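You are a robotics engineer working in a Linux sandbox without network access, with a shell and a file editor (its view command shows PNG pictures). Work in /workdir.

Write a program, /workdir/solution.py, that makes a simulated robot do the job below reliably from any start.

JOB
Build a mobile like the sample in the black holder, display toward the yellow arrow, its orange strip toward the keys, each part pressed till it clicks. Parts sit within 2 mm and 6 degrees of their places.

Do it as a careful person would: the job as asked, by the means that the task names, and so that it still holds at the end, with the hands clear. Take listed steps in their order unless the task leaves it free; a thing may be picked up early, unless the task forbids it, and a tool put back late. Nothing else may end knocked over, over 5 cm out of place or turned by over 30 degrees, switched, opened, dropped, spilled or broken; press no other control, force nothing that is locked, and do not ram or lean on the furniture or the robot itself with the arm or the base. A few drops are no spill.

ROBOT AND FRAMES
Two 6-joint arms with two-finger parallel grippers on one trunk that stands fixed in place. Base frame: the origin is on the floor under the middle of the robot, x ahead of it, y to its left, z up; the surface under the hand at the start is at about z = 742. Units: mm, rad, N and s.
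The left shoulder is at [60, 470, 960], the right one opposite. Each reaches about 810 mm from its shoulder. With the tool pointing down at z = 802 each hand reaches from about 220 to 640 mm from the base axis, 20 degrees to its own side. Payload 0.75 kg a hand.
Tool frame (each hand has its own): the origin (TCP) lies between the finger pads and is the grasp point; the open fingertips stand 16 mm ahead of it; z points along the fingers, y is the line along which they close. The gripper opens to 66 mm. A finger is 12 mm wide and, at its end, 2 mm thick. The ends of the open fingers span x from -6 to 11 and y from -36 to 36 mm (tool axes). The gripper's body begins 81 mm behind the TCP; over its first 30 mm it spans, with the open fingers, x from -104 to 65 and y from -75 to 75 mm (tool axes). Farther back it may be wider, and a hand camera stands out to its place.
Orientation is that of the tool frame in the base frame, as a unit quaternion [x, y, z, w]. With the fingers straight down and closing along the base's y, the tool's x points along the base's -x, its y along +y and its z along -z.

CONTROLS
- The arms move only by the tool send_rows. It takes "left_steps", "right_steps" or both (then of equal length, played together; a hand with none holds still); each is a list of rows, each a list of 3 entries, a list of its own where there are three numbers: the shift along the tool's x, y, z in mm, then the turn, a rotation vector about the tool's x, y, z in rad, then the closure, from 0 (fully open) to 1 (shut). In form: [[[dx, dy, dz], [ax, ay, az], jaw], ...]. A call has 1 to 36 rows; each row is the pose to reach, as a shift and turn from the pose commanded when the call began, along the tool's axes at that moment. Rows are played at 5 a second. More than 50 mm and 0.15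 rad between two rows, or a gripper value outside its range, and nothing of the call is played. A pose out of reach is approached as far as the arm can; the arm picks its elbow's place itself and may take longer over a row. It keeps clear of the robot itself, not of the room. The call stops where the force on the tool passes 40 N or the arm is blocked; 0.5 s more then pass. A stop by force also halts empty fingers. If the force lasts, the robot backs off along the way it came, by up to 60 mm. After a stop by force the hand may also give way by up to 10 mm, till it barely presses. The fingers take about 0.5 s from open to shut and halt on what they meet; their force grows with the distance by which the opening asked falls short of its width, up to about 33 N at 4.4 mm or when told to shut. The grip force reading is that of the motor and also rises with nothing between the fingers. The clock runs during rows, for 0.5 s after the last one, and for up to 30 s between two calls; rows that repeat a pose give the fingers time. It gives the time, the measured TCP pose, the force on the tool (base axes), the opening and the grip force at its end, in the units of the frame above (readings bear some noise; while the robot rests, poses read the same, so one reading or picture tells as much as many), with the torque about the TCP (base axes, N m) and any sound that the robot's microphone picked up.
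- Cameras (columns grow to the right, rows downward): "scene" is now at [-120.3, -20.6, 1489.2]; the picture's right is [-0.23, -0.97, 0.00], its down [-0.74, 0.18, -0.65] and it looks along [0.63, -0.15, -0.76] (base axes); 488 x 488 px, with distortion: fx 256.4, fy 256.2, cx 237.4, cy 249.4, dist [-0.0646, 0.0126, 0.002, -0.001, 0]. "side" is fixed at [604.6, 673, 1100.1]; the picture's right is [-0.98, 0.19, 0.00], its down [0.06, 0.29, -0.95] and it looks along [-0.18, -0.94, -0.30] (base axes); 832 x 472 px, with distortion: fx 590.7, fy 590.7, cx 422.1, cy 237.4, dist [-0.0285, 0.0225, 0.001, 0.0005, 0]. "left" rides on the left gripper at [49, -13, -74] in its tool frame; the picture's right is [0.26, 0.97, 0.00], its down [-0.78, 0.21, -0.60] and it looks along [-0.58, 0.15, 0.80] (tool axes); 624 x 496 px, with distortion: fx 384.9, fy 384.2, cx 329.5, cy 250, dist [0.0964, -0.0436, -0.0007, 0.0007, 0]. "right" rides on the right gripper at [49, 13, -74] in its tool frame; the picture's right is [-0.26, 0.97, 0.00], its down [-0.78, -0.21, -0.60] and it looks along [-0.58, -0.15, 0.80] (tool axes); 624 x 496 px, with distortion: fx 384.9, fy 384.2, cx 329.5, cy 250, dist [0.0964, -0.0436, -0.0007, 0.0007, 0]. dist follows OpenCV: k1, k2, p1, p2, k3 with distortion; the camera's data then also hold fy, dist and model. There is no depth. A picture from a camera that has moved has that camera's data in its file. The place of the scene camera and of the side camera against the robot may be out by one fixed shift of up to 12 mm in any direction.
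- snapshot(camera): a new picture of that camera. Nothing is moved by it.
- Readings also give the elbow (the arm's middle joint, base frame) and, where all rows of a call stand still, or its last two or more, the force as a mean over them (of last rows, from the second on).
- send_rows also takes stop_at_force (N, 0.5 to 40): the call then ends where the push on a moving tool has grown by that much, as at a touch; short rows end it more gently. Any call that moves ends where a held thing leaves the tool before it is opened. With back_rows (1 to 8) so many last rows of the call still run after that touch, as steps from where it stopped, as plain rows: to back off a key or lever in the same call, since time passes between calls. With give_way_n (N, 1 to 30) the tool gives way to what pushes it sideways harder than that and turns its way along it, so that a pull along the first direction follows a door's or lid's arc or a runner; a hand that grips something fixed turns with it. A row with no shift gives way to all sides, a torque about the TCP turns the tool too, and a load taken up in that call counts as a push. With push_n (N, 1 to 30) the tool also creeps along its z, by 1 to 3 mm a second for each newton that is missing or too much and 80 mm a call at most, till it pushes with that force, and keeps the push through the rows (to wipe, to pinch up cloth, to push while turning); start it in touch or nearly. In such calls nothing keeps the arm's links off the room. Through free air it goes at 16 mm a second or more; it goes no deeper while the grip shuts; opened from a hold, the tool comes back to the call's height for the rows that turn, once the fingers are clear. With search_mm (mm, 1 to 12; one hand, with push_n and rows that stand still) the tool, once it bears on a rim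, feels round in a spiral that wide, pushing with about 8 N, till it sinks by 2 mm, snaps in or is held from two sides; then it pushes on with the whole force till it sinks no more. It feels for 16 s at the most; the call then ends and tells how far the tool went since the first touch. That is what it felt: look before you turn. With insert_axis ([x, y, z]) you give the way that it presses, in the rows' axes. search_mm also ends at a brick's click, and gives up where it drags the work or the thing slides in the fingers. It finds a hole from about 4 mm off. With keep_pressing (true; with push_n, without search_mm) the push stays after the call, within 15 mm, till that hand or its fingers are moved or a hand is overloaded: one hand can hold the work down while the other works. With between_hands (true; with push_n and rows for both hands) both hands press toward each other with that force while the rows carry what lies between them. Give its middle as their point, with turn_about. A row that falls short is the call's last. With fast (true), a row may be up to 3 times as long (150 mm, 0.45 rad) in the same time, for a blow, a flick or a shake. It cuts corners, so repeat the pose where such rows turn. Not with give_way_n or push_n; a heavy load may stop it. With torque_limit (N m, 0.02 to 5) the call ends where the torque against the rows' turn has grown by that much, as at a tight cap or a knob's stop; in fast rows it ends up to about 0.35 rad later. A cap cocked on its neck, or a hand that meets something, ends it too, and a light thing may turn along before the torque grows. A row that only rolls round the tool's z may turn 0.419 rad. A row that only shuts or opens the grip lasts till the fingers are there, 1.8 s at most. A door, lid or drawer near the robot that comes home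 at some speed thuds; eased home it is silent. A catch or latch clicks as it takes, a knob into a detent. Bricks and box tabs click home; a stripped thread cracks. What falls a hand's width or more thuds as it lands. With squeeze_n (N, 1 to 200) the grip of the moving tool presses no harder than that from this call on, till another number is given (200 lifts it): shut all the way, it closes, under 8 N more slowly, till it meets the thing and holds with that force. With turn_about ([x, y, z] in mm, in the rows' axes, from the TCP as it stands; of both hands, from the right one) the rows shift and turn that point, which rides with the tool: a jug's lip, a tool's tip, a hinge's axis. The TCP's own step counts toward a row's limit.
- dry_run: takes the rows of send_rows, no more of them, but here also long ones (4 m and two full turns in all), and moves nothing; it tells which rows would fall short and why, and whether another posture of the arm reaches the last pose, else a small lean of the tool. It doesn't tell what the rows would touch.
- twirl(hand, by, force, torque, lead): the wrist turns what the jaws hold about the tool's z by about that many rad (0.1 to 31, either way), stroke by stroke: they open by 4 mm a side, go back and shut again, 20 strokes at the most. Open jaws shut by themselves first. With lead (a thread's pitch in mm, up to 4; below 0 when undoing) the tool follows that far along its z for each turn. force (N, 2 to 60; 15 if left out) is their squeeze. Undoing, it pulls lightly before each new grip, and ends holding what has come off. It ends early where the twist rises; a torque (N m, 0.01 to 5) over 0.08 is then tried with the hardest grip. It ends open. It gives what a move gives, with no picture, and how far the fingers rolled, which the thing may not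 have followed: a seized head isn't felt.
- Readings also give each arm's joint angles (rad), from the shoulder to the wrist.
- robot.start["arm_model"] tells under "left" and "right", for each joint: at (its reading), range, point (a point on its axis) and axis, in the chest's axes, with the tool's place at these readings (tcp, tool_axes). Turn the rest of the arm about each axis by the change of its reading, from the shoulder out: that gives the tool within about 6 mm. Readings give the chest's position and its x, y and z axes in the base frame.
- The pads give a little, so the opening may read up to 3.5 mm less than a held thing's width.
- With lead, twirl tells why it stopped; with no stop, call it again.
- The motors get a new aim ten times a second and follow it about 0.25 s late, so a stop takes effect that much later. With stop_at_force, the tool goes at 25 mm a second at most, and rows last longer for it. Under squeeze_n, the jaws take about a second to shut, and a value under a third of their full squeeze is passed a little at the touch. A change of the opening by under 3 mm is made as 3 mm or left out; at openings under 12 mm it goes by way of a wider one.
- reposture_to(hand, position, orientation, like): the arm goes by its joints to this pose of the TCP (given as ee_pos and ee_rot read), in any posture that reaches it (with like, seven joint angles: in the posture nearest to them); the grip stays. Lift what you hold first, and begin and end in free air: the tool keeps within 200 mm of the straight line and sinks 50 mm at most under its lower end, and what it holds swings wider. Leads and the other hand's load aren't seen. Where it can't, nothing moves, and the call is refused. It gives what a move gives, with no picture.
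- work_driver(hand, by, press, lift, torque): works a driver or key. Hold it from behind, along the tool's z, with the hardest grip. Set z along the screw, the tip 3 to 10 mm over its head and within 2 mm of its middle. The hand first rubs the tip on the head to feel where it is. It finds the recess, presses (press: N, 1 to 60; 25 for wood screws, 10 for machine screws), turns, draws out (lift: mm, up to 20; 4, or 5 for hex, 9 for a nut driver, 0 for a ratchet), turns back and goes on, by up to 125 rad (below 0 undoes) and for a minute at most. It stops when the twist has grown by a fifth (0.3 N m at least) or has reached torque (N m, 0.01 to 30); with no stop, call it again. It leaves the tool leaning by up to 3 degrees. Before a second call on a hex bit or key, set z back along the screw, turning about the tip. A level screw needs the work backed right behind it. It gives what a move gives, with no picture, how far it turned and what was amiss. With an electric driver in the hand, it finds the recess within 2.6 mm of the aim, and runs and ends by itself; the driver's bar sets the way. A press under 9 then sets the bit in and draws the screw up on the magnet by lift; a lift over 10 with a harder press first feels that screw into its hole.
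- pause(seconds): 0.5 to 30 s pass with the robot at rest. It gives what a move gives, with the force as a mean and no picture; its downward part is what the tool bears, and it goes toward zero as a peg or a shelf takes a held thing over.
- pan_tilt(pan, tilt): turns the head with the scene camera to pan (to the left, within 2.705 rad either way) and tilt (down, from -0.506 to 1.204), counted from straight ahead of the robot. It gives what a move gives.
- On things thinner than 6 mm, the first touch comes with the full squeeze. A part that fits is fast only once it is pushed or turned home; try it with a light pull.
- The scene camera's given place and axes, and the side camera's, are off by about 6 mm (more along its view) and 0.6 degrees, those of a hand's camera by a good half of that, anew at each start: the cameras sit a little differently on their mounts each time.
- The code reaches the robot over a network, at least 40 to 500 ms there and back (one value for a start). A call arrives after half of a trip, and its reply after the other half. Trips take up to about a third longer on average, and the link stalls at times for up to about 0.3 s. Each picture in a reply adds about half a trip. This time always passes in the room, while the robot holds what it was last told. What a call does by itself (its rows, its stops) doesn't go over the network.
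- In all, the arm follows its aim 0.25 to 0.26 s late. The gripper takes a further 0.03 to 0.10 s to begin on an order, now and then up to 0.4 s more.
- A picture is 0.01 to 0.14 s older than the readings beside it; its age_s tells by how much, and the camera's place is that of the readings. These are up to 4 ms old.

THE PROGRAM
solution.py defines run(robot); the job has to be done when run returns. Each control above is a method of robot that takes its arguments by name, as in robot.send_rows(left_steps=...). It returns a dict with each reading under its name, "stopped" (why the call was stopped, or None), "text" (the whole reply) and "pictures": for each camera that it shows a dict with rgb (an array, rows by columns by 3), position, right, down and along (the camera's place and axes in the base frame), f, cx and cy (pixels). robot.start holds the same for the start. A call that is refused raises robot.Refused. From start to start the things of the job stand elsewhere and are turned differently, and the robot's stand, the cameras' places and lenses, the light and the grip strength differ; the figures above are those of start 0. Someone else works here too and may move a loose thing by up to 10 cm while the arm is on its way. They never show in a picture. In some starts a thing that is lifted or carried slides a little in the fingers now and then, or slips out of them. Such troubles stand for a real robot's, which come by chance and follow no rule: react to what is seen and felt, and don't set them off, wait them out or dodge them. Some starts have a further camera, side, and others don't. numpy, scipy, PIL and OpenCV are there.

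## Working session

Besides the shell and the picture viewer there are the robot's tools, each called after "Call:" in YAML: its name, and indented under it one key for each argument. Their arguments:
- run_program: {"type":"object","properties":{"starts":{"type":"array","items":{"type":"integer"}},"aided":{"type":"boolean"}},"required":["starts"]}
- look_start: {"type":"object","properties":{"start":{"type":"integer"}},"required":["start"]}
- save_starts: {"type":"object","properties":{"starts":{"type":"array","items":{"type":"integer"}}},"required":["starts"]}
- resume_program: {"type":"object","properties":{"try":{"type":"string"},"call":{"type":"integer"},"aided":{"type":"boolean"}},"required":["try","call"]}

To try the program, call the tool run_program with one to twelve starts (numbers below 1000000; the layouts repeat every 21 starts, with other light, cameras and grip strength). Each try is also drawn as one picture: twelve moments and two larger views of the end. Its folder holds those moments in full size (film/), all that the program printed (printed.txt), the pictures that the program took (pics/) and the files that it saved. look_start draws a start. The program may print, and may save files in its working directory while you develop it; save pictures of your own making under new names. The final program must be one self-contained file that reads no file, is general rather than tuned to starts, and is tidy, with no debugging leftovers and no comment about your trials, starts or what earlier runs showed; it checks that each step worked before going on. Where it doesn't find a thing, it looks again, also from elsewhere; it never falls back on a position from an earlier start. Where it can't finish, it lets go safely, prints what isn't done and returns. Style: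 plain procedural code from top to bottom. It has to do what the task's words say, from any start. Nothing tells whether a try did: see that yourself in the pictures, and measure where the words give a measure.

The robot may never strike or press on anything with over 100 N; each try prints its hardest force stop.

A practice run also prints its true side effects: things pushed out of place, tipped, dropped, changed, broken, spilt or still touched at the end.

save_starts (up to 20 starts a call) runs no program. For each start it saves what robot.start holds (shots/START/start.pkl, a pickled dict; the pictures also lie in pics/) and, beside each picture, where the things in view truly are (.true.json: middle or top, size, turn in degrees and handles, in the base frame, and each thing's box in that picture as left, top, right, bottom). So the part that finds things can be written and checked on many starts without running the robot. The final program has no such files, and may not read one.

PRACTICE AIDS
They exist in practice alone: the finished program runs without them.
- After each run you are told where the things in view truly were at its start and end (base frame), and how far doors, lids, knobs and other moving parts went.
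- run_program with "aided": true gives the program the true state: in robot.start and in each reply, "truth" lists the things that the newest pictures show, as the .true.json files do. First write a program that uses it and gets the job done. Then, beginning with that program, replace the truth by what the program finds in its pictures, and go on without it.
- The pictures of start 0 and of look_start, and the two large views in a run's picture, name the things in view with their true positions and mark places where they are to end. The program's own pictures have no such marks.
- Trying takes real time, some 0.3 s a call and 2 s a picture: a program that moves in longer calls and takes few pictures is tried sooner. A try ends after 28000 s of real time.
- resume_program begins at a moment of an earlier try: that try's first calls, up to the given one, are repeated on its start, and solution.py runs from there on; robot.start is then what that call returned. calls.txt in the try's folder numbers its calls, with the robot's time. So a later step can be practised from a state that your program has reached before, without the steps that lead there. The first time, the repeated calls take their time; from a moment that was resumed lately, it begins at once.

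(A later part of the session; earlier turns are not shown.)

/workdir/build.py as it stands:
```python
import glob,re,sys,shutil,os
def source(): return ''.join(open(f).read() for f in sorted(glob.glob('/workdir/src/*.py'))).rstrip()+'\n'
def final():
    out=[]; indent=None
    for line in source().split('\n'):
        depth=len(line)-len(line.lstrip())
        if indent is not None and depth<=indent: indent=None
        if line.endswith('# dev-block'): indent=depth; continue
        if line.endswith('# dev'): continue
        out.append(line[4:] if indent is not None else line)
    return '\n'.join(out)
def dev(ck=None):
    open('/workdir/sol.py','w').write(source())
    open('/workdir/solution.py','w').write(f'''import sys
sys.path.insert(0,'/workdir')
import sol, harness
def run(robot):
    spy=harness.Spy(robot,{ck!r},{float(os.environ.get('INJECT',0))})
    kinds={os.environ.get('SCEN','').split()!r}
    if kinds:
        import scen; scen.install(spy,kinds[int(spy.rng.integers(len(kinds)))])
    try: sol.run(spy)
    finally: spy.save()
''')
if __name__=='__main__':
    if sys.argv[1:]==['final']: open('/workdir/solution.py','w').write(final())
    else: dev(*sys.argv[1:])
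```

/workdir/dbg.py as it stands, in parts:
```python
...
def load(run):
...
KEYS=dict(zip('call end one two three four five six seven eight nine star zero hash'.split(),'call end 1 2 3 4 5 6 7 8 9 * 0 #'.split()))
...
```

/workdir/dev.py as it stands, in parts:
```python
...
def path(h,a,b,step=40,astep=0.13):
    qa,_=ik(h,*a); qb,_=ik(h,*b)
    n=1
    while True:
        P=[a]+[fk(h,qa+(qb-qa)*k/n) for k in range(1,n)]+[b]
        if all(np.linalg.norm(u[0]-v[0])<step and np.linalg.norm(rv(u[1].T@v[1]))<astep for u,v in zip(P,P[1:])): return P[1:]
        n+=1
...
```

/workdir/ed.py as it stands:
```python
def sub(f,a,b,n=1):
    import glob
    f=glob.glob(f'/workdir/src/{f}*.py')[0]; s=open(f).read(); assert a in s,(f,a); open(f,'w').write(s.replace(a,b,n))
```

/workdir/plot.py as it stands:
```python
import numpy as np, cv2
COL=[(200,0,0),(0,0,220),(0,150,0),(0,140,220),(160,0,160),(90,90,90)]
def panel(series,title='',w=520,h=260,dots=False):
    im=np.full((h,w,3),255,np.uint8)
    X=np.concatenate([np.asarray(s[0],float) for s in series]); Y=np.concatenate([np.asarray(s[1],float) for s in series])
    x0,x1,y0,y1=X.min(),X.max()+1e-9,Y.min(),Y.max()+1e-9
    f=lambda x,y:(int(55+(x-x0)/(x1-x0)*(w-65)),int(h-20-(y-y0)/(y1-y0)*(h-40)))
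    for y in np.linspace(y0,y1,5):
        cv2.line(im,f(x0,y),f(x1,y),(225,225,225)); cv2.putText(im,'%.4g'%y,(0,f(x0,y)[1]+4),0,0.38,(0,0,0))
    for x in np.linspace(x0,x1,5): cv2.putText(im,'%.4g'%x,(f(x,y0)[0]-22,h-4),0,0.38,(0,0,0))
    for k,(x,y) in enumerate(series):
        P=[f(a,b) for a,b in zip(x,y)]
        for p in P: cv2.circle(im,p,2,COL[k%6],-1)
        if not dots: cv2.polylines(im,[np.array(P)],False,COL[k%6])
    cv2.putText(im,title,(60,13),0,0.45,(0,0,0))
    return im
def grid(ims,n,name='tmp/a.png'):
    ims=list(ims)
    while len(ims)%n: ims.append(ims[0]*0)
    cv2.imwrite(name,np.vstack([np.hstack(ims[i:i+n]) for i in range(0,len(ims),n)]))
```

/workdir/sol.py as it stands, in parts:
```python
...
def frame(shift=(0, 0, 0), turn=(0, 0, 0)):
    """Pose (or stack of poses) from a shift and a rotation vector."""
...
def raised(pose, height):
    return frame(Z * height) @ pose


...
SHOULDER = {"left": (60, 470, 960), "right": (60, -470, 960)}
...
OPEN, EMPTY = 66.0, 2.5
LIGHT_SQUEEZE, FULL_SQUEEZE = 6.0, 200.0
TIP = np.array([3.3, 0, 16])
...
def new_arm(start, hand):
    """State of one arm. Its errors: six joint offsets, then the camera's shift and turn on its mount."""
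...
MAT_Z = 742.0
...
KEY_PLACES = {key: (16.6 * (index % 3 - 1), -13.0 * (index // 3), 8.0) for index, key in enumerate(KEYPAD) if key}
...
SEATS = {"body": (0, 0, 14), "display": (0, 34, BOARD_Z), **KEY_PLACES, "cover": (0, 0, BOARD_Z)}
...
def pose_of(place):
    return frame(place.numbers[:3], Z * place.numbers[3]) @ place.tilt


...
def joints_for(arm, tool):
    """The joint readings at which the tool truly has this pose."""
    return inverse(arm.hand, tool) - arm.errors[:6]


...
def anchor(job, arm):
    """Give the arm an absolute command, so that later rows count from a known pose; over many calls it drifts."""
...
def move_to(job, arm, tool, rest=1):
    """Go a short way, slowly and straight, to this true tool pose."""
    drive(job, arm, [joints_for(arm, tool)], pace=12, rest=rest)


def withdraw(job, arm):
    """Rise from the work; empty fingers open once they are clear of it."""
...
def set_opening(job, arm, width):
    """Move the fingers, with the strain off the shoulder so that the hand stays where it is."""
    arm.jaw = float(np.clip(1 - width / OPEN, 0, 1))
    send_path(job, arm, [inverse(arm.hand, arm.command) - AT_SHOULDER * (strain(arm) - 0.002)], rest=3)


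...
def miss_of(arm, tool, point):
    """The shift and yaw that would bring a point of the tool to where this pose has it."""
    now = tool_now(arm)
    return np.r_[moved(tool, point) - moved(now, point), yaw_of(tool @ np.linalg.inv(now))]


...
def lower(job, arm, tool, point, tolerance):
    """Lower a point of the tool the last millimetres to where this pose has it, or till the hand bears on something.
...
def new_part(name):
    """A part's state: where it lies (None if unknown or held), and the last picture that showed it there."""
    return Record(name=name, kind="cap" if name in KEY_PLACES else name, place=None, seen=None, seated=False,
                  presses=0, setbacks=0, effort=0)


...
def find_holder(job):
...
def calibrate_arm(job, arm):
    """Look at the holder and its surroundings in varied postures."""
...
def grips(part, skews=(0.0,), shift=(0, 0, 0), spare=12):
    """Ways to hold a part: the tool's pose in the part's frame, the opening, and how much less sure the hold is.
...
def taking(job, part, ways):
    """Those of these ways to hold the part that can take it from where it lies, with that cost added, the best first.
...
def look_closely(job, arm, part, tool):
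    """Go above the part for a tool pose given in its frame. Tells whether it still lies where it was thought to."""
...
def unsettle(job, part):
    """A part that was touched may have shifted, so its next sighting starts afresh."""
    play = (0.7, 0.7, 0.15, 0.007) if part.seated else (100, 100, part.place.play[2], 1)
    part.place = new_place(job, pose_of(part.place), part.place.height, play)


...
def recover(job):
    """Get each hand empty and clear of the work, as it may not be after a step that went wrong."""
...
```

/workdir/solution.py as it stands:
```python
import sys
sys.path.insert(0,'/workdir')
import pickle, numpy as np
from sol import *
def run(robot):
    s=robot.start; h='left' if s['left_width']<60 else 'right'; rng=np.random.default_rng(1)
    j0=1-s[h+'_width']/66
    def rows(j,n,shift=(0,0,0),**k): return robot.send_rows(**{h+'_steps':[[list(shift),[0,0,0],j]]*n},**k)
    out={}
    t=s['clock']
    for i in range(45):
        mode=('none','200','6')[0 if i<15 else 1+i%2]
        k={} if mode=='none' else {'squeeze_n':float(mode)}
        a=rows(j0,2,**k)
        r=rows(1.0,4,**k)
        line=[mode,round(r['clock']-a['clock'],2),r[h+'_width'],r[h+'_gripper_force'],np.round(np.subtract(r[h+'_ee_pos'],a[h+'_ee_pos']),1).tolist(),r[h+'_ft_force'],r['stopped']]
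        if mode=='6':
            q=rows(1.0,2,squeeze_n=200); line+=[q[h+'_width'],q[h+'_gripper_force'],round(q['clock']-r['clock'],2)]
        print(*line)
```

Call:
resume_program:
  try: "037_start616"
  call: 250

```text
start 616: the program ran to its end; ended at 772 s after 105 calls; force stops 0; side effects: kp call is still touched; picture: runs/043_start616/film.png
truly, at the start (base frame, mm): keypad phone body middle [376.0, 62.0, 749.0], turned -80.0 degrees; small display middle [560.0, 117.0, 755.0], turned -108.0 degrees; call keycap middle [484.0, -251.0, 745.0], turned -127.0 degrees; end keycap middle [527.0, -288.0, 745.0], turned -68.0 degrees; one keycap middle [580.0, -424.0, 745.0], turned 33.0 degrees; two keycap middle [549.0, -240.0, 745.0], turned -85.0 degrees; three keycap middle [297.0, -28.0, 745.0], turned 152.0 degrees; four keycap middle [411.0, -114.0, 745.0], turned -160.0 degrees; five keycap middle [351.0, -185.0, 745.0], turned 15.0 degrees; six keycap middle [480.0, -126.0, 745.0], turned -73.0 degrees; seven keycap middle [392.0, -152.0, 745.0], turned 97.0 degrees; eight keycap middle [487.0, -340.0, 745.0], turned 46.0 degrees; nine keycap middle [407.0, -262.0, 745.0], turned -76.0 degrees; star keycap middle [364.0, -62.0, 745.0], turned 17.0 degrees; hash keycap middle [579.0, -166.0, 745.0], turned -146.0 degrees; red front cover middle [410.0, 221.0, 745.0], turned -96.0 degrees
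truly, at the end (base frame, mm): keypad phone body middle [480.0, -30.0, 763.0], turned -90.0 degrees; small display middle [514.0, -30.0, 765.0], turned -89.0 degrees; call keycap middle [485.0, -253.0, 746.0], turned -127.0 degrees; end keycap middle [527.0, -288.0, 745.0], turned -68.0 degrees; one keycap middle [580.0, -424.0, 745.0], turned 33.0 degrees; two keycap middle [549.0, -240.0, 745.0], turned -85.0 degrees; three keycap middle [297.0, -28.0, 745.0], turned 152.0 degrees; four keycap middle [411.0, -114.0, 745.0], turned -160.0 degrees; five keycap middle [351.0, -185.0, 745.0], turned 15.0 degrees; six keycap middle [480.0, -126.0, 745.0], turned -73.0 degrees; seven keycap middle [392.0, -152.0, 745.0], turned 97.0 degrees; eight keycap middle [487.0, -340.0, 745.0], turned 46.0 degrees; nine keycap middle [407.0, -262.0, 745.0], turned -76.0 degrees; star keycap middle [364.0, -62.0, 745.0], turned 17.0 degrees; hash keycap middle [579.0, -166.0, 745.0], turned -146.0 degrees; red front cover middle [410.0, 221.0, 745.0], turned -96.0 degrees
] None
none 1.8 10.2 32.9 [-0.7, 0.2, 0.1] [-2.7, -0.3, 1.0] None
none 1.7 10.2 33.2 [0.0, 0.2, -0.1] [-2.0, 0.4, 2.3] None
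none 1.7 10.2 32.8 [0.4, -0.2, 0.3] [0.2, -1.1, 1.3] None
none 1.7 10.2 32.9 [0.0, 0.2, 0.0] [0.7, 0.6, 0.8] None
none 1.7 10.2 32.5 [0.1, -0.2, -0.1] [-0.2, 0.0, 0.7] None
none 1.7 10.2 33.0 [0.0, 0.1, 0.0] [-1.5, -0.9, 0.4] None
none 1.7 10.2 33.0 [0.0, 0.0, 0.0] [0.4, -0.7, 1.3] None
none 1.7 10.2 33.3 [0.1, 0.1, 0.0] [-1.5, -0.6, 0.6] None
none 1.7 10.2 33.0 [0.0, 0.0, 0.0] [-1.4, -0.1, 0.5] None
none 1.7 10.2 33.1 [0.0, 0.0, 0.0] [-0.1, -0.8, 1.6] None
6 2.5 10.7 14.1 [-0.1, 0.0, -0.1] [0.1, 0.2, 0.7] None 10.3 29.8 1.1
200 1.7 10.2 33.1 [0.0, 0.0, 0.0] [-0.9, -0.1, 1.8] None
6 2.3 10.7 13.1 [0.0, -0.2, 0.1] [-0.6, 0.3, 1.1] None 10.3 29.7 1.1
200 1.8 10.2 32.8 [-0.5, -0.1, -0.2] [-0.3, -0.3, 1.7] None
6 2.5 10.7 14.2 [1.6, -0.5, -0.1] [-0.8, -0.6, 0.4] None 10.3 29.5 1.1
200 1.7 10.3 32.6 [1.3, 0.5, 0.4] [1.1, 0.9, 0.2] None
6 2.5 10.7 14.1 [-1.1, 0.6, 0.0] [-1.8, -1.5, 0.8] None 10.3 30.2 1.1
200 1.7 10.2 33.1 [-0.2, 0.0, 0.0] [1.3, 0.4, 0.1] None
6 2.5 10.7 14.6 [-0.3, 0.0, 0.0] [-1.0, 0.0, 0.6] None 10.3 30.2 1.1
200 1.7 10.2 32.7 [0.0, 0.0, -0.1] [-0.6, 0.2, 0.5] None
6 2.5 10.7 15.0 [-0.3, -0.2, -0.3] [-1.1, -0.5, 1.1] None 10.3 30.1 1.1
200 1.7 10.2 33.0 [-0.2, 0.0, 0.0] [-0.2, -0.9, 0.4] None
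6 2.5 10.7 13.2 [1.4, -0.3, 0.1] [-0.6, -1.0, 1.2] None 10.3 29.8 1.1
200 1.7 10.2 33.1 [-0.4, 0.0, -0.1] [-0.2, 0.4, 0.1] None
6 2.5 10.7 15.1 [0.8, -0.2, 0.1] [-0.2, 0.2, -0.5] None 10.3 29.6 1.1
200 1.7 10.2 33.2 [-0.5, 0.1, -0.1] [-0.6, -0.4, -0.1] None
6 2.4 10.7 12.3 [0.3, 0.0, 0.1] [-0.3, -0.3, 0.6] None 10.3 29.6 1.1
200 1.7 10.2 32.8 [-0.5, 0.0, -0.1] [-0.2, -0.2, -0.1] None
6 2.5 10.7 14.3 [1.7, 0.2, 0.3] [1.2, 1.2, -0.3] None 10.3 29.8 1.1
200 1.7 10.2 33.1 [-0.1, 0.0, -0.1] [0.8, -0.8, 1.5] None
6 2.3 10.7 12.8 [-0.4, 0.0, -0.1] [1.4, 0.7, 0.9] None 10.3 29.9 1.1
200 1.7 10.2 32.6 [-0.3, -0.2, -0.3] [-0.6, 0.1, -0.1] None
6 2.6 10.7 14.7 [0.1, -0.1, 0.0] [0.0, -0.3, -0.7] None 10.3 29.9 1.1
200 1.7 10.2 32.9 [-0.4, 0.0, -0.1] [0.9, -0.3, 0.0] None
6 2.5 10.7 14.0 [0.3, 0.0, 0.1] [0.2, 0.3, 1.2] None 10.3 30.1 1.1
200 1.7 10.2 32.5 [-0.4, -0.1, -0.1] [0.0, -0.1, 0.2] None
6 2.5 10.7 14.3 [0.1, -0.1, 0.0] [0.3, -0.4, 0.8] None 10.3 29.7 1.1
200 1.7 10.2 33.0 [1.0, -0.1, 0.2] [1.4, 0.3, 0.5] None
6 2.5 10.7 14.6 [0.0, -0.3, -0.1] [0.2, -0.2, -0.4] None 10.3 30.1 1.2
200 1.7 10.2 32.6 [0.5, -0.1, 0.1] [-1.1, -1.8, -1.3] None
```

```bash
cd /workdir && cat > t113.py <<'E'
import pickle,sys
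from dbg import *
for d in sys.argv[1:]:
    L=pickle.load(open(f'runs/{d}/log.pkl','rb'))
    for i,(name,k,r,tag) in enumerate(L):
        if name=='grip' and r[3]<2.5:
            print(d,r[0],'miss before',r[1],'after',r[2],'opening',round(r[4],1))
            C=[(k,q) for n,k,q,t in L[i-6:i] if n=='send_rows'][-2:]
            for k,q in C:
                h=next(iter(k))[:-6]; print('    ',q[h+'_ee_pos'],q[h+'_ft_force'],q[h+'_width'],q['stopped'],[l for l in q['text'].split('\n') if 'heard' in l])
            nm={v:k for k,v in KEYS.items()}.get(r[0],r[0])
            T=lambda seq:next(((t['centre'],t['yaw'],t['tilt']) for n,k,q,_ in seq if n=='snapshot' for t in q.get('truth',[]) if nm in t['name']),None)
            print('    ',T(L[i::-1]),T(L[i:]))
E
python t113.py 031_start407 031_start408 031_start417 030_start302 030_start306 030_start307
```

```text
031_start407 2 miss before [-0.09  0.1   2.55  0.01] after [-0.16  0.1   2.34  0.  ] opening 27.0
     [522.2, -50.8, 781.4] [6.2, 3.7, -1.2] 26.9 None []
     [522.3, -50.8, 781.6] [-0.2, -0.5, 0.3] 0.0 None []
     ([366.0, -434.0, 745.0], -180.0, 16) ([366.0, -434.0, 745.0], -180.0, 16)
031_start408 7 miss before [ 0.69  0.25 -0.2  -0.  ] after [-1.39 -2.62 -3.97 -0.  ] opening 27.0
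     [370.2, -50.0, 761.1] [-2.5, -2.6, 1.5] 27.0 None []
     [372.2, -47.2, 764.9] [1.7, 0.6, 0.0] 0.0 None []
     ([365.0, -49.0, 745.0], 115.0, 0) ([364.0, -47.0, 745.0], 116.0, 0)
031_start417 # miss before [-0.33  0.88  0.26  0.  ] after [-2.17 -0.53 -4.21 -0.  ] opening 29.7
     [702.1, -193.5, 760.8] [0.9, 0.1, 0.1] 29.9 None []
     [703.8, -192.2, 765.1] [1.9, 0.4, -0.4] 0.0 None []
     ([710.0, -198.0, 745.0], -106.0, 0) ([731.0, -154.0, 745.0], -114.0, 0)
030_start302 # miss before [-0.32  0.78  1.08  0.01] after [ 1.02  0.42  1.37 -0.  ] opening 27.0
     [503.6, -46.4, 788.5] [-1.7, -2.0, 3.1] 26.9 None []
     [502.3, -46.1, 788.2] [-1.3, -1.6, -0.4] 0.0 None []
     ([348.0, 156.0, 6.0], 19.0, 90) ([348.0, 156.0, 6.0], 19.0, 90)
030_start306 5 miss before [-0.31 -0.77  0.3   0.  ] after [-1.07 -0.81 -0.25  0.  ] opening 23.4
     [509.6, -37.5, 787.5] [1.2, -0.8, 0.4] 23.2 None []
     [510.3, -37.5, 788.0] [2.7, 2.5, -0.4] 0.0 None []
     ([444.0, -30.0, 768.0], -92.0, 17) ([444.0, -30.0, 768.0], -92.0, 17)
030_start307 9 miss before [ 0.7  -0.7  -0.42  0.  ] after [ 0.56 -5.48 -7.7   0.  ] opening 26.0
     [394.1, 65.4, 761.4] [-2.4, -5.2, -0.1] 26.0 None []
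     [394.0, 70.0, 768.5] [-0.7, -1.0, 0.3] 0.0 None []
     ([396.0, 66.0, 745.0], -116.0, 0) ([396.0, 67.0, 745.0], -105.0, 0)
```

```bash
cd /workdir
python build.py; cat > x_close.py <<'E'
import sys
sys.path.insert(0,'/workdir')
import pickle, numpy as np, harness
from sol import *
def run(robot):
    spy=harness.Spy(robot); R=[]; rng=spy.rng
    job = Record(robot=spy, arms={hand: new_arm(robot.start, hand) for hand in SHOULDER}, places=[], sightings=[],
                 mat_z=MAT_Z, holder=new_part("holder"), parts={name: new_part(name) for name in SEATS}, rest=None,
                 overview=None, lost_at={}, blanks=[], clicks=0, pops=0, popped_at=np.eye(4))
    for arm in job.arms.values(): anchor(job, arm)
    find_holder(job)
    for arm in job.arms.values(): calibrate_arm(job, arm)
    print('calibrated at call',spy.n,[len(a.looks) for a in job.arms.values()])
    caps=[p for p in job.parts.values() if p.kind=='cap' and p.place]
    try:
      for part in caps[:7]:
        for i in range(10):
            if not part.place: break
            try:
                recover(job)
                ways=taking(job,part,[(g.cost+rng.uniform(0,.5),a,g) for g in grips(part,(0,-0.2,0.2)) for a in job.arms.values() if abs(g.lean)<0.7])
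                if i==0: _,arm,grip=ways[0]
                else: _,arm,grip=min(ways,key=lambda w:w[0]+3*abs(joints_for(w[1],pose_of(part.place)@w[2].tool)-w[1].joints).max())
                if not look_closely(job,arm,part,grip.tool): continue
                pose=pose_of(part.place); true=pose@grip.tool; up=rng.uniform(0.3,1.8)
                tool=raised(true,up)@frame(Y*rng.uniform(-2,2))
                arm.jaw=1-grip.opening/OPEN
                move_to(job,arm,raised(tool,8),rest=2); lower(job,arm,tool,TIP,2.0); unsettle(job,part)
                m0=miss_of(arm,true,TIP); gentle=(i+caps.index(part))%2; stop=False
                try:
                    arm.squeeze=LIGHT_SQUEEZE if gentle else FULL_SQUEEZE
                    set_opening(job,arm,0); w1=arm.width
                    if gentle: arm.squeeze=FULL_SQUEEZE; set_opening(job,arm,0)
                except Trouble: stop=True; w1=arm.width
                R.append(dict(key=part.name,gentle=gentle,m0=m0,m1=miss_of(arm,true,TIP),w1=w1,w=arm.width,side=grip.side,lean=grip.lean,skew=grip.skew,stop=stop,pose=pose,t=spy.n))
                arm.squeeze=FULL_SQUEEZE; set_opening(job,arm,grip.side+7); withdraw(job,arm)
            except Trouble as t: print(part.name,t)
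    finally:
        pickle.dump(R,open('close.pkl','wb'))
    for g in (0,1): print('gentle',g,'trials',sum(r['gentle']==g for r in R),'lost',sum(r['gentle']==g and (r['w']<8 or r['stop']) for r in R))
E
cp x_close.py solution.py
```

```text
(no output)
```

Call:
run_program:
  starts: [614,616,618,613,202,100]
  aided: true

```text
start 614: the program ran to its end; ended at 1389 s after 789 calls; force stops 0; side effects: none; picture: runs/044_start614/film.png
truly, at the start (base frame, mm): keypad phone body middle [421.0, 103.0, 749.0], turned -80.0 degrees; small display middle [634.0, 69.0, 755.0], turned -87.0 degrees; call keycap middle [440.0, -361.0, 745.0], turned 55.0 degrees; end keycap middle [594.0, -162.0, 745.0], turned -140.0 degrees; one keycap middle [548.0, -413.0, 745.0], turned -82.0 degrees; two keycap middle [343.0, -188.0, 745.0], turned -95.0 degrees; three keycap middle [542.0, -99.0, 745.0], turned -21.0 degrees; four keycap middle [386.0, -119.0, 745.0], turned -105.0 degrees; five keycap middle [528.0, -251.0, 745.0], turned -38.0 degrees; six keycap middle [593.0, -226.0, 745.0], turned -142.0 degrees; seven keycap middle [324.0, -152.0, 745.0], turned 34.0 degrees; eight keycap middle [612.0, -91.0, 745.0], turned 150.0 degrees; nine keycap middle [348.0, 12.0, 745.0], turned -21.0 degrees; star keycap middle [464.0, -238.0, 745.0], turned 100.0 degrees; zero keycap middle [553.0, 69.0, 745.0], turned -143.0 degrees; hash keycap middle [458.0, -113.0, 745.0], turned 125.0 degrees
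truly, at the end (base frame, mm): keypad phone body middle [421.0, 103.0, 749.0], turned -80.0 degrees; small display middle [634.0, 69.0, 755.0], turned -87.0 degrees; call keycap middle [440.0, -361.0, 745.0], turned 55.0 degrees; end keycap middle [594.0, -162.0, 745.0], turned -140.0 degrees; one keycap middle [548.0, -413.0, 745.0], turned -82.0 degrees; two keycap middle [337.0, -190.0, 745.0], turned -93.0 degrees; three keycap middle [529.0, -96.0, 745.0], turned -17.0 degrees; four keycap middle [377.0, -116.0, 745.0], turned -106.0 degrees; five keycap middle [528.0, -251.0, 745.0], turned -38.0 degrees; six keycap middle [593.0, -226.0, 745.0], turned -142.0 degrees; seven keycap middle [349.0, -75.0, 745.0], turned -11.0 degrees; eight keycap middle [612.0, -91.0, 745.0], turned 150.0 degrees; nine keycap middle [354.0, 18.0, 745.0], turned -18.0 degrees; star keycap middle [451.0, -238.0, 745.0], turned 99.0 degrees; zero keycap middle [544.0, 63.0, 745.0], turned -144.0 degrees; hash keycap middle [437.0, -164.0, 745.0], turned 121.0 degrees
calibrated at call 35 [5, 5]
gentle 0 trials 31 lost 0
gentle 1 trials 32 lost 1

start 616: the program ran to its end; ended at 1422 s after 878 calls; force stops 0; side effects: none; picture: runs/044_start616/film.png
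truly, at the start (base frame, mm): keypad phone body middle [376.0, 62.0, 749.0], turned -80.0 degrees; small display middle [560.0, 117.0, 755.0], turned -108.0 degrees; call keycap middle [484.0, -251.0, 745.0], turned -127.0 degrees; end keycap middle [527.0, -288.0, 745.0], turned -68.0 degrees; one keycap middle [580.0, -424.0, 745.0], turned 33.0 degrees; two keycap middle [549.0, -240.0, 745.0], turned -85.0 degrees; three keycap middle [297.0, -28.0, 745.0], turned 152.0 degrees; four keycap middle [411.0, -114.0, 745.0], turned -160.0 degrees; five keycap middle [351.0, -185.0, 745.0], turned 15.0 degrees; six keycap middle [480.0, -126.0, 745.0], turned -73.0 degrees; seven keycap middle [392.0, -152.0, 745.0], turned 97.0 degrees; eight keycap middle [487.0, -340.0, 745.0], turned 46.0 degrees; nine keycap middle [407.0, -262.0, 745.0], turned -76.0 degrees; star keycap middle [364.0, -62.0, 745.0], turned 17.0 degrees; hash keycap middle [579.0, -166.0, 745.0], turned -146.0 degrees; red front cover middle [410.0, 221.0, 745.0], turned -96.0 degrees
truly, at the end (base frame, mm): keypad phone body middle [376.0, 62.0, 749.0], turned -80.0 degrees; small display middle [560.0, 117.0, 755.0], turned -108.0 degrees; call keycap middle [485.0, -253.0, 745.0], turned -116.0 degrees; end keycap middle [527.0, -288.0, 745.0], turned -68.0 degrees; one keycap middle [580.0, -424.0, 745.0], turned 33.0 degrees; two keycap middle [542.0, -240.0, 745.0], turned -74.0 degrees; three keycap middle [295.0, -22.0, 745.0], turned 154.0 degrees; four keycap middle [413.0, -116.0, 745.0], turned -164.0 degrees; five keycap middle [351.0, -185.0, 745.0], turned 15.0 degrees; six keycap middle [489.0, -139.0, 745.0], turned -74.0 degrees; seven keycap middle [388.0, -154.0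, 745.0], turned 93.0 degrees; eight keycap middle [487.0, -340.0, 745.0], turned 46.0 degrees; nine keycap middle [407.0, -262.0, 745.0], turned -76.0 degrees; star keycap middle [367.0, -66.0, 745.0], turned 15.0 degrees; hash keycap middle [579.0, -166.0, 745.0], turned -146.0 degrees; red front cover middle [410.0, 221.0, 745.0], turned -96.0 degrees
calibrated at call 35 [5, 5]
gentle 0 trials 35 lost 5
gentle 1 trials 35 lost 3

start 618: the program ran to its end; ended at 1553 s after 894 calls; force stops 0; side effects: none; picture: runs/044_start618/film.png
truly, at the start (base frame, mm): keypad phone body middle [372.0, 112.0, 749.0], turned -86.0 degrees; small display middle [530.0, 147.0, 755.0], turned -81.0 degrees; call keycap middle [486.0, -125.0, 745.0], turned 3.0 degrees; end keycap middle [522.0, -209.0, 745.0], turned -36.0 degrees; one keycap middle [518.0, -137.0, 745.0], turned 145.0 degrees; two keycap middle [569.0, 38.0, 745.0], turned 118.0 degrees; three keycap middle [419.0, 45.0, 745.0], turned -45.0 degrees; four keycap middle [353.0, -231.0, 745.0], turned -118.0 degrees; five keycap middle [538.0, -315.0, 745.0], turned 63.0 degrees; six keycap middle [611.0, -334.0, 745.0], turned -64.0 degrees; seven keycap middle [365.0, -49.0, 745.0], turned 115.0 degrees; eight keycap middle [581.0, -68.0, 745.0], turned 66.0 degrees; nine keycap middle [424.0, -228.0, 745.0], turned -130.0 degrees; star keycap middle [575.0, -193.0, 745.0], turned 172.0 degrees; zero keycap middle [481.0, -246.0, 745.0], turned -104.0 degrees; hash keycap middle [363.0, 38.0, 745.0], turned 5.0 degrees
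truly, at the end (base frame, mm): keypad phone body middle [372.0, 112.0, 749.0], turned -86.0 degrees; small display middle [530.0, 147.0, 755.0], turned -81.0 degrees; call keycap middle [481.0, -126.0, 745.0], turned 1.0 degrees; end keycap middle [523.0, -211.0, 745.0], turned -36.0 degrees; one keycap middle [523.0, -128.0, 745.0], turned 143.0 degrees; two keycap middle [577.0, 39.0, 745.0], turned 118.0 degrees; three keycap middle [419.0, 39.0, 745.0], turned -44.0 degrees; four keycap middle [351.0, -235.0, 745.0], turned -118.0 degrees; five keycap middle [538.0, -315.0, 745.0], turned 63.0 degrees; six keycap middle [611.0, -334.0, 745.0], turned -64.0 degrees; seven keycap middle [359.0, -42.0, 745.0], turned 117.0 degrees; eight keycap middle [581.0, -68.0, 745.0], turned 66.0 degrees; nine keycap middle [424.0, -228.0, 745.0], turned -130.0 degrees; star keycap middle [575.0, -193.0, 745.0], turned 172.0 degrees; zero keycap middle [481.0, -246.0, 745.0], turned -104.0 degrees; hash keycap middle [363.0, 38.0, 745.0], turned 5.0 degrees
calibrated at call 34 [5, 5]
gentle 0 trials 35 lost 1
gentle 1 trials 35 lost 3

start 613: the program ran to its end; ended at 1413 s after 891 calls; force stops 0; side effects: none; picture: runs/044_start613/film.png
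truly, at the start (base frame, mm): keypad phone body middle [269.0, 134.0, 749.0], turned -43.0 degrees; small display middle [371.0, 256.0, 755.0], turned -51.0 degrees; call keycap middle [572.0, 116.0, 745.0], turned -113.0 degrees; end keycap middle [501.0, 68.0, 745.0], turned 15.0 degrees; one keycap middle [622.0, -193.0, 745.0], turned -37.0 degrees; two keycap middle [653.0, 175.0, 745.0], turned -36.0 degrees; three keycap middle [426.0, -56.0, 745.0], turned 174.0 degrees; four keycap middle [540.0, -187.0, 745.0], turned 99.0 degrees; five keycap middle [358.0, -41.0, 745.0], turned 69.0 degrees; six keycap middle [477.0, -82.0, 745.0], turned -49.0 degrees; seven keycap middle [469.0, -29.0, 745.0], turned 45.0 degrees; eight keycap middle [632.0, 30.0, 745.0], turned -42.0 degrees; nine keycap middle [457.0, 247.0, 745.0], turned -100.0 degrees; star keycap middle [613.0, -62.0, 745.0], turned -153.0 degrees; zero keycap middle [323.0, 25.0, 745.0], turned 97.0 degrees; hash keycap middle [454.0, -180.0, 745.0], turned -31.0 degrees
truly, at the end (base frame, mm): keypad phone body middle [269.0, 134.0, 749.0], turned -43.0 degrees; small display middle [371.0, 256.0, 755.0], turned -51.0 degrees; call keycap middle [577.0, 106.0, 745.0], turned -111.0 degrees; end keycap middle [489.0, 61.0, 745.0], turned 17.0 degrees; one keycap middle [622.0, -193.0, 745.0], turned -37.0 degrees; two keycap middle [653.0, 175.0, 745.0], turned -36.0 degrees; three keycap middle [427.0, -44.0, 745.0], turned 175.0 degrees; four keycap middle [540.0, -187.0, 745.0], turned 99.0 degrees; five keycap middle [348.0, -39.0, 745.0], turned 67.0 degrees; six keycap middle [484.0, -75.0, 745.0], turned -46.0 degrees; seven keycap middle [474.0, -29.0, 745.0], turned 41.0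 degrees; eight keycap middle [632.0, 30.0, 745.0], turned -42.0 degrees; nine keycap middle [459.0, 241.0, 745.0], turned -98.0 degrees; star keycap middle [613.0, -62.0, 745.0], turned -153.0 degrees; zero keycap middle [323.0, 25.0, 745.0], turned 97.0 degrees; hash keycap middle [454.0, -180.0, 745.0], turned -31.0 degrees
calibrated at call 37 [5, 5]
gentle 0 trials 35 lost 0
gentle 1 trials 35 lost 0

start 202: the program ran to its end; ended at 1403 s after 868 calls; force stops 0; side effects: none; picture: runs/044_start202/film.png
truly, at the start (base frame, mm): keypad phone body middle [311.0, -111.0, 749.0], turned -1.0 degrees; small display middle [554.0, 55.0, 755.0], turned -111.0 degrees; call keycap middle [344.0, -317.0, 745.0], turned -60.0 degrees; end keycap middle [595.0, -161.0, 745.0], turned -53.0 degrees; one keycap middle [385.0, -451.0, 745.0], turned -25.0 degrees; two keycap middle [553.0, -107.0, 745.0], turned -174.0 degrees; three keycap middle [548.0, -279.0, 745.0], turned -74.0 degrees; four keycap middle [547.0, -144.0, 745.0], turned -30.0 degrees; five keycap middle [300.0, -7.0, 745.0], turned -100.0 degrees; six keycap middle [349.0, -403.0, 745.0], turned -56.0 degrees; seven keycap middle [390.0, -227.0, 745.0], turned -151.0 degrees; eight keycap middle [496.0, 25.0, 745.0], turned -1.0 degrees; nine keycap middle [396.0, 66.0, 745.0], turned -116.0 degrees; star keycap middle [474.0, -234.0, 745.0], turned 127.0 degrees; zero keycap middle [415.0, -173.0, 745.0], turned -147.0 degrees; hash keycap middle [265.0, -17.0, 745.0], turned -179.0 degrees
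truly, at the end (base frame, mm): keypad phone body middle [311.0, -111.0, 749.0], turned -1.0 degrees; small display middle [554.0, 55.0, 755.0], turned -111.0 degrees; call keycap middle [344.0, -317.0, 745.0], turned -60.0 degrees; end keycap middle [595.0, -161.0, 745.0], turned -53.0 degrees; one keycap middle [385.0, -451.0, 745.0], turned -25.0 degrees; two keycap middle [555.0, -110.0, 745.0], turned -178.0 degrees; three keycap middle [548.0, -279.0, 745.0], turned -74.0 degrees; four keycap middle [554.0, -147.0, 745.0], turned -32.0 degrees; five keycap middle [303.0, 7.0, 745.0], turned -89.0 degrees; six keycap middle [349.0, -403.0, 745.0], turned -56.0 degrees; seven keycap middle [387.0, -231.0, 745.0], turned -153.0 degrees; eight keycap middle [498.0, 31.0, 745.0], turned -1.0 degrees; nine keycap middle [397.0, 66.0, 745.0], turned -115.0 degrees; star keycap middle [474.0, -234.0, 745.0], turned 127.0 degrees; zero keycap middle [397.0, -186.0, 745.0], turned -143.0 degrees; hash keycap middle [265.0, -17.0, 745.0], turned -179.0 degrees
calibrated at call 33 [5, 5]
gentle 0 trials 35 lost 2
gentle 1 trials 35 lost 1

start 100: the program ran to its end; ended at 1520 s after 864 calls; force stops 0; side effects: none; picture: runs/044_start100/film.png
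truly, at the start (base frame, mm): keypad phone body middle [313.0, -37.0, 749.0], turned -141.0 degrees; small display middle [419.0, 263.0, 755.0], turned -42.0 degrees; call keycap middle [542.0, -105.0, 745.0], turned 81.0 degrees; one keycap middle [547.0, -211.0, 745.0], turned 171.0 degrees; two keycap middle [429.0, -1.0, 745.0], turned 144.0 degrees; three keycap middle [522.0, -75.0, 745.0], turned 139.0 degrees; four keycap middle [392.0, -93.0, 745.0], turned -102.0 degrees; five keycap middle [463.0, -24.0, 745.0], turned -34.0 degrees; six keycap middle [559.0, -138.0, 745.0], turned -94.0 degrees; seven keycap middle [456.0, 24.0, 745.0], turned -44.0 degrees; eight keycap middle [358.0, 159.0, 745.0], turned -67.0 degrees; nine keycap middle [466.0, -130.0, 745.0], turned 148.0 degrees; star keycap middle [596.0, -3.0, 745.0], turned 60.0 degrees; zero keycap middle [510.0, 46.0, 745.0], turned -26.0 degrees; hash keycap middle [304.0, 128.0, 745.0], turned 93.0 degrees; red front cover middle [266.0, 253.0, 745.0], turned -66.0 degrees
truly, at the end (base frame, mm): keypad phone body middle [313.0, -37.0, 749.0], turned -141.0 degrees; small display middle [419.0, 263.0, 755.0], turned -42.0 degrees; call keycap middle [542.0, -105.0, 745.0], turned 81.0 degrees; end keycap middle [265.0, 59.0, 745.0], turned 21.0 degrees; one keycap middle [547.0, -211.0, 745.0], turned 171.0 degrees; two keycap middle [431.0, -1.0, 745.0], turned 146.0 degrees; three keycap middle [490.0, -141.0, 745.0], turned 137.0 degrees; four keycap middle [394.0, -100.0, 745.0], turned -104.0 degrees; five keycap middle [464.0, -14.0, 745.0], turned -33.0 degrees; six keycap middle [559.0, -138.0, 745.0], turned -94.0 degrees; seven keycap middle [456.0, 23.0, 745.0], turned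 -41.0 degrees; eight keycap middle [352.0, 163.0, 745.0], turned -65.0 degrees; nine keycap middle [466.0, -130.0, 745.0], turned 148.0 degrees; star keycap middle [596.0, -3.0, 745.0], turned 60.0 degrees; zero keycap middle [510.0, 46.0, 745.0], turned -26.0 degrees; hash keycap middle [304.0, 128.0, 745.0], turned 93.0 degrees
calibrated at call 34 [5, 5]
gentle 0 trials 35 lost 0
gentle 1 trials 34 lost 0
```

```bash
cd /workdir && cat > t114.py <<'E'
import pickle,glob,numpy as np
np.set_printoptions(precision=1,suppress=True,linewidth=170)
R=[dict(r,run=f[9:17]) for f in sorted(glob.glob('runs/044_*/close.pkl')) for r in pickle.load(open(f,'rb'))]
for r in R: r['jump']=(r['m0']-r['m1'])[:3]; r['up']=-r['m0'][2]
for g in (0,1):
    S=[r for r in R if r['gentle']==g]
    j=np.array([np.linalg.norm(r['jump']) for r in S]); z=np.array([r['jump'][2] for r in S])
    print('gentle',g,len(S),'jump pct',np.percentile(j,[50,90,98,100]),'z',np.percentile(z,[50,90,98,100]))
    for a,b in ((-2,1),(1,1.5),(1.5,2),(2,2.5),(2.5,9)):
        T=[r for r in S if a<=r['up']<b]; print('   up',a,b,len(T),'lost',sum(r['w']<8 for r in T))
    for r in S:
        if r['w']<8 or r['jump'][2]>2: print('      ',r['run'],r['key'],'up %.1f'%r['up'],'jump',r['jump'],r['w1'],r['w'],r['side'],'lean %.0f skew %.1f'%(r['lean']*57,r['skew']))
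E
python t114.py
```

```text
gentle 0 206 jump pct [0.9 1.9 2.4 2.8] z [0.1 0.7 1.5 1.8]
   up -2 1 131 lost 0
   up 1 1.5 45 lost 2
   up 1.5 2 27 lost 6
   up 2 2.5 1 lost 0
   up 2.5 9 0 lost 0
       start202 5 up 1.8 jump [ 0.2 -1.9  1.4] 0.0 0.0 15.0 lean -3 skew 0.0
       start202 7 up 2.0 jump [0.2 1.7 1.6] 0.0 0.0 15.0 lean 8 skew 0.0
       start616 call up 2.0 jump [ 0.4 -1.1  1.2] 0.0 0.0 15.0 lean 8 skew 0.0
       start616 2 up 1.4 jump [2.3 0.9 1.4] 0.0 0.0 11.4 lean 8 skew 0.0
       start616 2 up 1.6 jump [-1.3 -1.5  1.5] 0.0 0.0 11.4 lean 3 skew 0.0
       start616 6 up 1.5 jump [0.9 1.4 1.6] 0.0 0.0 15.0 lean 3 skew 0.0
       start616 7 up 1.7 jump [ 0.  -0.1  1.5] 0.0 0.0 11.4 lean 14 skew 0.0
       start618 7 up 2.0 jump [-0.   0.4  0.2] 0.0 0.0 15.0 lean -3 skew 0.0
gentle 1 206 jump pct [1.3 2.4 3.1 4.4] z [0.1 0.9 2.1 3.8]
   up -2 1 122 lost 0
   up 1 1.5 57 lost 2
   up 1.5 2 21 lost 5
   up 2 2.5 2 lost 1
   up 2.5 9 0 lost 0
       start100 2 up -1.1 jump [-0.2  0.1  2.3] 10.8 10.2 11.4 lean 8 skew 0.0
       start100 5 up 0.4 jump [1.  0.7 2.5] 14.5 14.0 15.0 lean 8 skew 0.0
       start202 2 up 1.4 jump [1.8 1.3 3.8] 7.0 0.0 11.4 lean 14 skew 0.0
       start613 7 up 1.2 jump [1.5 2.4 2.2] 10.6 10.1 11.4 lean -14 skew 0.0
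       start614 7 up 1.9 jump [0.1 0.6 2.1] 0.4 0.4 15.0 lean 3 skew 0.0
       start616 call up 1.5 jump [-1.6  0.2  1.7] 0.0 0.0 15.0 lean 3 skew 0.0
       start616 6 up 1.9 jump [2.1 1.1 1. ] 0.0 0.0 15.0 lean 3 skew 0.0
       start616 6 up 2.1 jump [ 0.4 -1.8  1.2] 7.6 0.0 15.0 lean -3 skew 0.0
       start618 7 up 1.8 jump [-0.1 -1.5  0.8] 0.3 0.3 15.0 lean -3 skew 0.0
       start618 7 up 1.6 jump [0.2 1.1 0.5] 0.3 0.3 15.0 lean -3 skew 0.0
       start618 7 up 1.5 jump [-0.7  1.8  1.3] 0.0 0.0 15.0 lean -8 skew 0.0
```

```bash
cd /workdir
cat > t115.py <<'E'
import pickle,glob,sys,numpy as np
from dbg import *
G=[]
for d in sorted(g for r in sys.argv[1:] for g in glob.glob(f'runs/{r}_*')):
    L=pickle.load(open(d+'/log.pkl','rb')); cur=None; direct=None
    for name,k,r,tag in L[1:]:
        if name=='plan': direct=r[2]; plain=r[0] in KEY_PLACES
        if name=='grip':
            cur=None
            if r[0] in KEY_PLACES and plain: cur=dict(run=d[5:],key=r[0],z0=r[1][2],z1=r[2][2],w=r[3],direct=direct,sets=[],lies=[]); G.append(cur)
        if cur and name=='set_in' and r[0]==cur['key']: cur['sets'].append((r[1],r[2]))
        if cur and name=='lies' and r[0]==cur['key']: cur['lies'].append(r[2])
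pickle.dump(G,open('tmp/G.pkl','wb'))
z0=np.array([g['z0'] for g in G]); z1=np.array([g['z1'] for g in G])
print(len(G),'depth before',np.percentile(z0,[0.5,2,10,50,90,98]),'after',np.percentile(z1,[0.5,2,10,50,90,98]))
for a,b in ((-9,-0.7),(-0.7,-0.3),(-0.3,0.2),(0.2,0.6),(0.6,1.0),(1.0,1.5),(1.5,9)):
    S=[g for g in G if a<=g['z0']<b]; D=[g for g in S if g['direct'] and g['sets']]; T=[g for g in D if g['key'] not in '28']; F=[g for g in D if g['key'] in '28']
    f=lambda X:'n %d tries %.2f fall %.1f presses %.2f'%(len(X),np.mean([len(g['sets']) for g in X]),np.mean([g['sets'][0][0] for g in X]),np.mean([len(g['lies']) for g in X])) if X else ''
    print(a,b,len(S),'missed',sum(g['w']<2.5 for g in S),'| free:',f(T),'| 2,8:',f(F))
E
python t115.py 030 031 034 036
```

```text
789 depth before [-0.84 -0.68 -0.44  0.1   1.29  2.49] after [-3.35 -1.77 -0.76  0.06  1.25  2.39]
-9 -0.7 14 missed 0 | free: n 12 tries 1.00 fall 0.3 presses 1.00 | 2,8: 
-0.7 -0.3 152 missed 1 | free: n 103 tries 1.07 fall 0.2 presses 1.01 | 2,8: n 10 tries 1.40 fall 3.6 presses 1.00
-0.3 0.2 265 missed 1 | free: n 183 tries 1.07 fall 0.3 presses 0.99 | 2,8: n 32 tries 1.38 fall 3.9 presses 0.97
0.2 0.6 160 missed 1 | free: n 108 tries 1.06 fall 0.4 presses 1.01 | 2,8: n 18 tries 1.28 fall 4.4 presses 1.00
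0.6 1.0 91 missed 0 | free: n 64 tries 1.02 fall 0.3 presses 1.00 | 2,8: n 10 tries 1.00 fall 4.8 presses 1.00
1.0 1.5 49 missed 0 | free: n 28 tries 1.04 fall 0.8 presses 1.00 | 2,8: n 9 tries 1.11 fall 5.3 presses 1.00
1.5 9 58 missed 0 | free: n 34 tries 1.06 fall 1.0 presses 1.00 | 2,8: n 10 tries 1.70 fall 6.3 presses 1.00
```

```bash
cd /workdir && PYTHONPATH=. python - <<'E'
from ed import sub
sub('g','"cap": [(0, 0, 3.2)]','"cap": [(0, 0, 2.7)]')
sub('g','for z in (0, 1.7) for x in (0, -4, 4)]','for z in (0.5, 2.2) for x in (0, -4, 4)]')
E
python build.py final && python lint.py; awk 'length>120' solution.py; diff final_037.py solution.py; cp solution.py final_045.py
```

```text
unused top: ['_', 'run']
111c111,112
<                   width=start[hand + "_width"], jaw=0.0, squeeze=FULL_SQUEEZE, load=None)
---
>                   width=start[hand + "_width"], jaw=0.0, squeeze=FULL_SQUEEZE, load=None,
>                   looks=[], finger_fits=[], knows_fingers=False)
129c130,131
< MAT, PLATE, BOARD, METAL, BLACK = (50, 125, 135), (55, 60, 68), (60, 115, 75), (200, 205, 210), (30, 32, 36)
---
> # The holder's black plate has a sheen, so it counts as a grey that only its hue tells from the mat.
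> MAT, PLATE, BOARD, METAL, BLACK = (50, 125, 135), (100, 100, 106), (60, 115, 75), (200, 205, 210), (30, 32, 36)
187c189
<     "holder": np.vstack([outline(rounded(0, 0, 91, 171, 6), 8, PLATE, MAT, 3.5, wall=8),
---
>     "holder": np.vstack([outline(rounded(0, 0, 92, 172, 8), 8, PLATE, MAT, 3.5, wall=8),
200c202
< SIZES = {"holder": (91, 171, 8), "body": (58, 132, BOARD_Z), "display": (46, 40, 4), "cover": (58, 132, 5),
---
> SIZES = {"holder": (92, 172, 8), "body": (58, 132, BOARD_Z), "display": (46, 40, 4), "cover": (58, 132, 5),
202c204
< LEAST_SHARE = {"holder": 0.85, "body": 0.85, "display": 0.85, "cover": 0.72}
---
> LEAST_SHARE = {"holder": 0.8, "body": 0.85, "display": 0.85, "cover": 0.72}
908a911
> FINGER_PLAY = (4, 4, 4, 0.01, 0.01, 0.01)
936c939
<     """Tie the camera to the open fingertips."""
---
>     """Tie the camera to the open fingertips. What lies behind them can mislead, so two pictures have to agree."""
938,939c941,943
<     fit = fit_edges(view, finger_edges(arm), np.linalg.inv(true_mount(arm)), (4, 4, 4, 0.01, 0.01, 0.01),
<                     (7, 3, 1, 1), masked=False)
---
>     fit = max((fit_edges(view, finger_edges(arm), np.linalg.inv(arm.mount @ frame(shift)), FINGER_PLAY, (5, 3, 1, 1),
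>                          masked=False) for shift in lattice((-4, -4, -8), (4, 4, 8), (2, 2, 3))),
>               key=lambda fit: fit.share)
941,942c945,949
<         job.sightings.append(new_sighting(view, fit, "fingers", None))
<         calibrate(job)
---
>         arm.finger_fits.append(new_sighting(view, fit, "fingers", None))
>         alike = [one for one in arm.finger_fits if distance(one.pose, fit.pose) < 0.4]
>         if len(alike) > 1:
>             job.sightings, arm.knows_fingers = job.sightings + alike, True
>             calibrate(job)
1125a1133
>     arm.looks.append(view.joints)
1128c1136
<     elif arm.width > OPEN - 1 and sum(one.arm is arm and not one.place for one in job.sightings) < 2:
---
>     elif not arm.knows_fingers:
1160c1168
<     With novelty, wrist postures that the calibration has not seen yet are preferred.
---
>     With novelty, postures from which the camera has not looked yet are preferred.
1162c1170
<     known = np.array([one.joints for one in sightings_of(job, arm)] + [np.full(6, 9.0)])
---
>     known = np.array(arm.looks + [np.full(6, 9.0)])
1204c1212
<     for reach in (320, 300, 260, 230, 200, 280, 250, 300):
---
>     for reach in (320, 300, 260, 230, 200, 280, 250, 300) * 3:
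1206c1214
<         if len({one.joints.tobytes() for one in sightings_of(job, arm)}) >= 5:
---
>         if arm.knows_fingers and len({one.joints.tobytes() for one in sightings_of(job, arm)}) >= 5:
1297c1305
< GRIP_SPOTS = {"body": [(0, y, 1.8) for y in (0, -18, 18, -34, 34)], "display": [(0, 0, 0.6)], "cap": [(0, 0, 3.2)],
---
> GRIP_SPOTS = {"body": [(0, y, 1.8) for y in (0, -18, 18, -34, 34)], "display": [(0, 0, 0.6)], "cap": [(0, 0, 2.7)],
1306c1314
< TIGHT_GRIPS = [(FINE_SKEWS, (0, 0, 0), 11)] + [(FINE_SKEWS, (x, 0, z), 7) for z in (0, 1.7) for x in (0, -4, 4)]
---
> TIGHT_GRIPS = [(FINE_SKEWS, (0, 0, 0), 11)] + [(FINE_SKEWS, (x, 0, z), 7) for z in (0.5, 2.2) for x in (0, -4, 4)]
```

```bash
cd /workdir && diff solution.py final_045.py && echo same && wc solution.py && python lint.py | tail -5
```

```text
same
 1751 10640 85051 solution.py
unused top: ['_', 'run']
```

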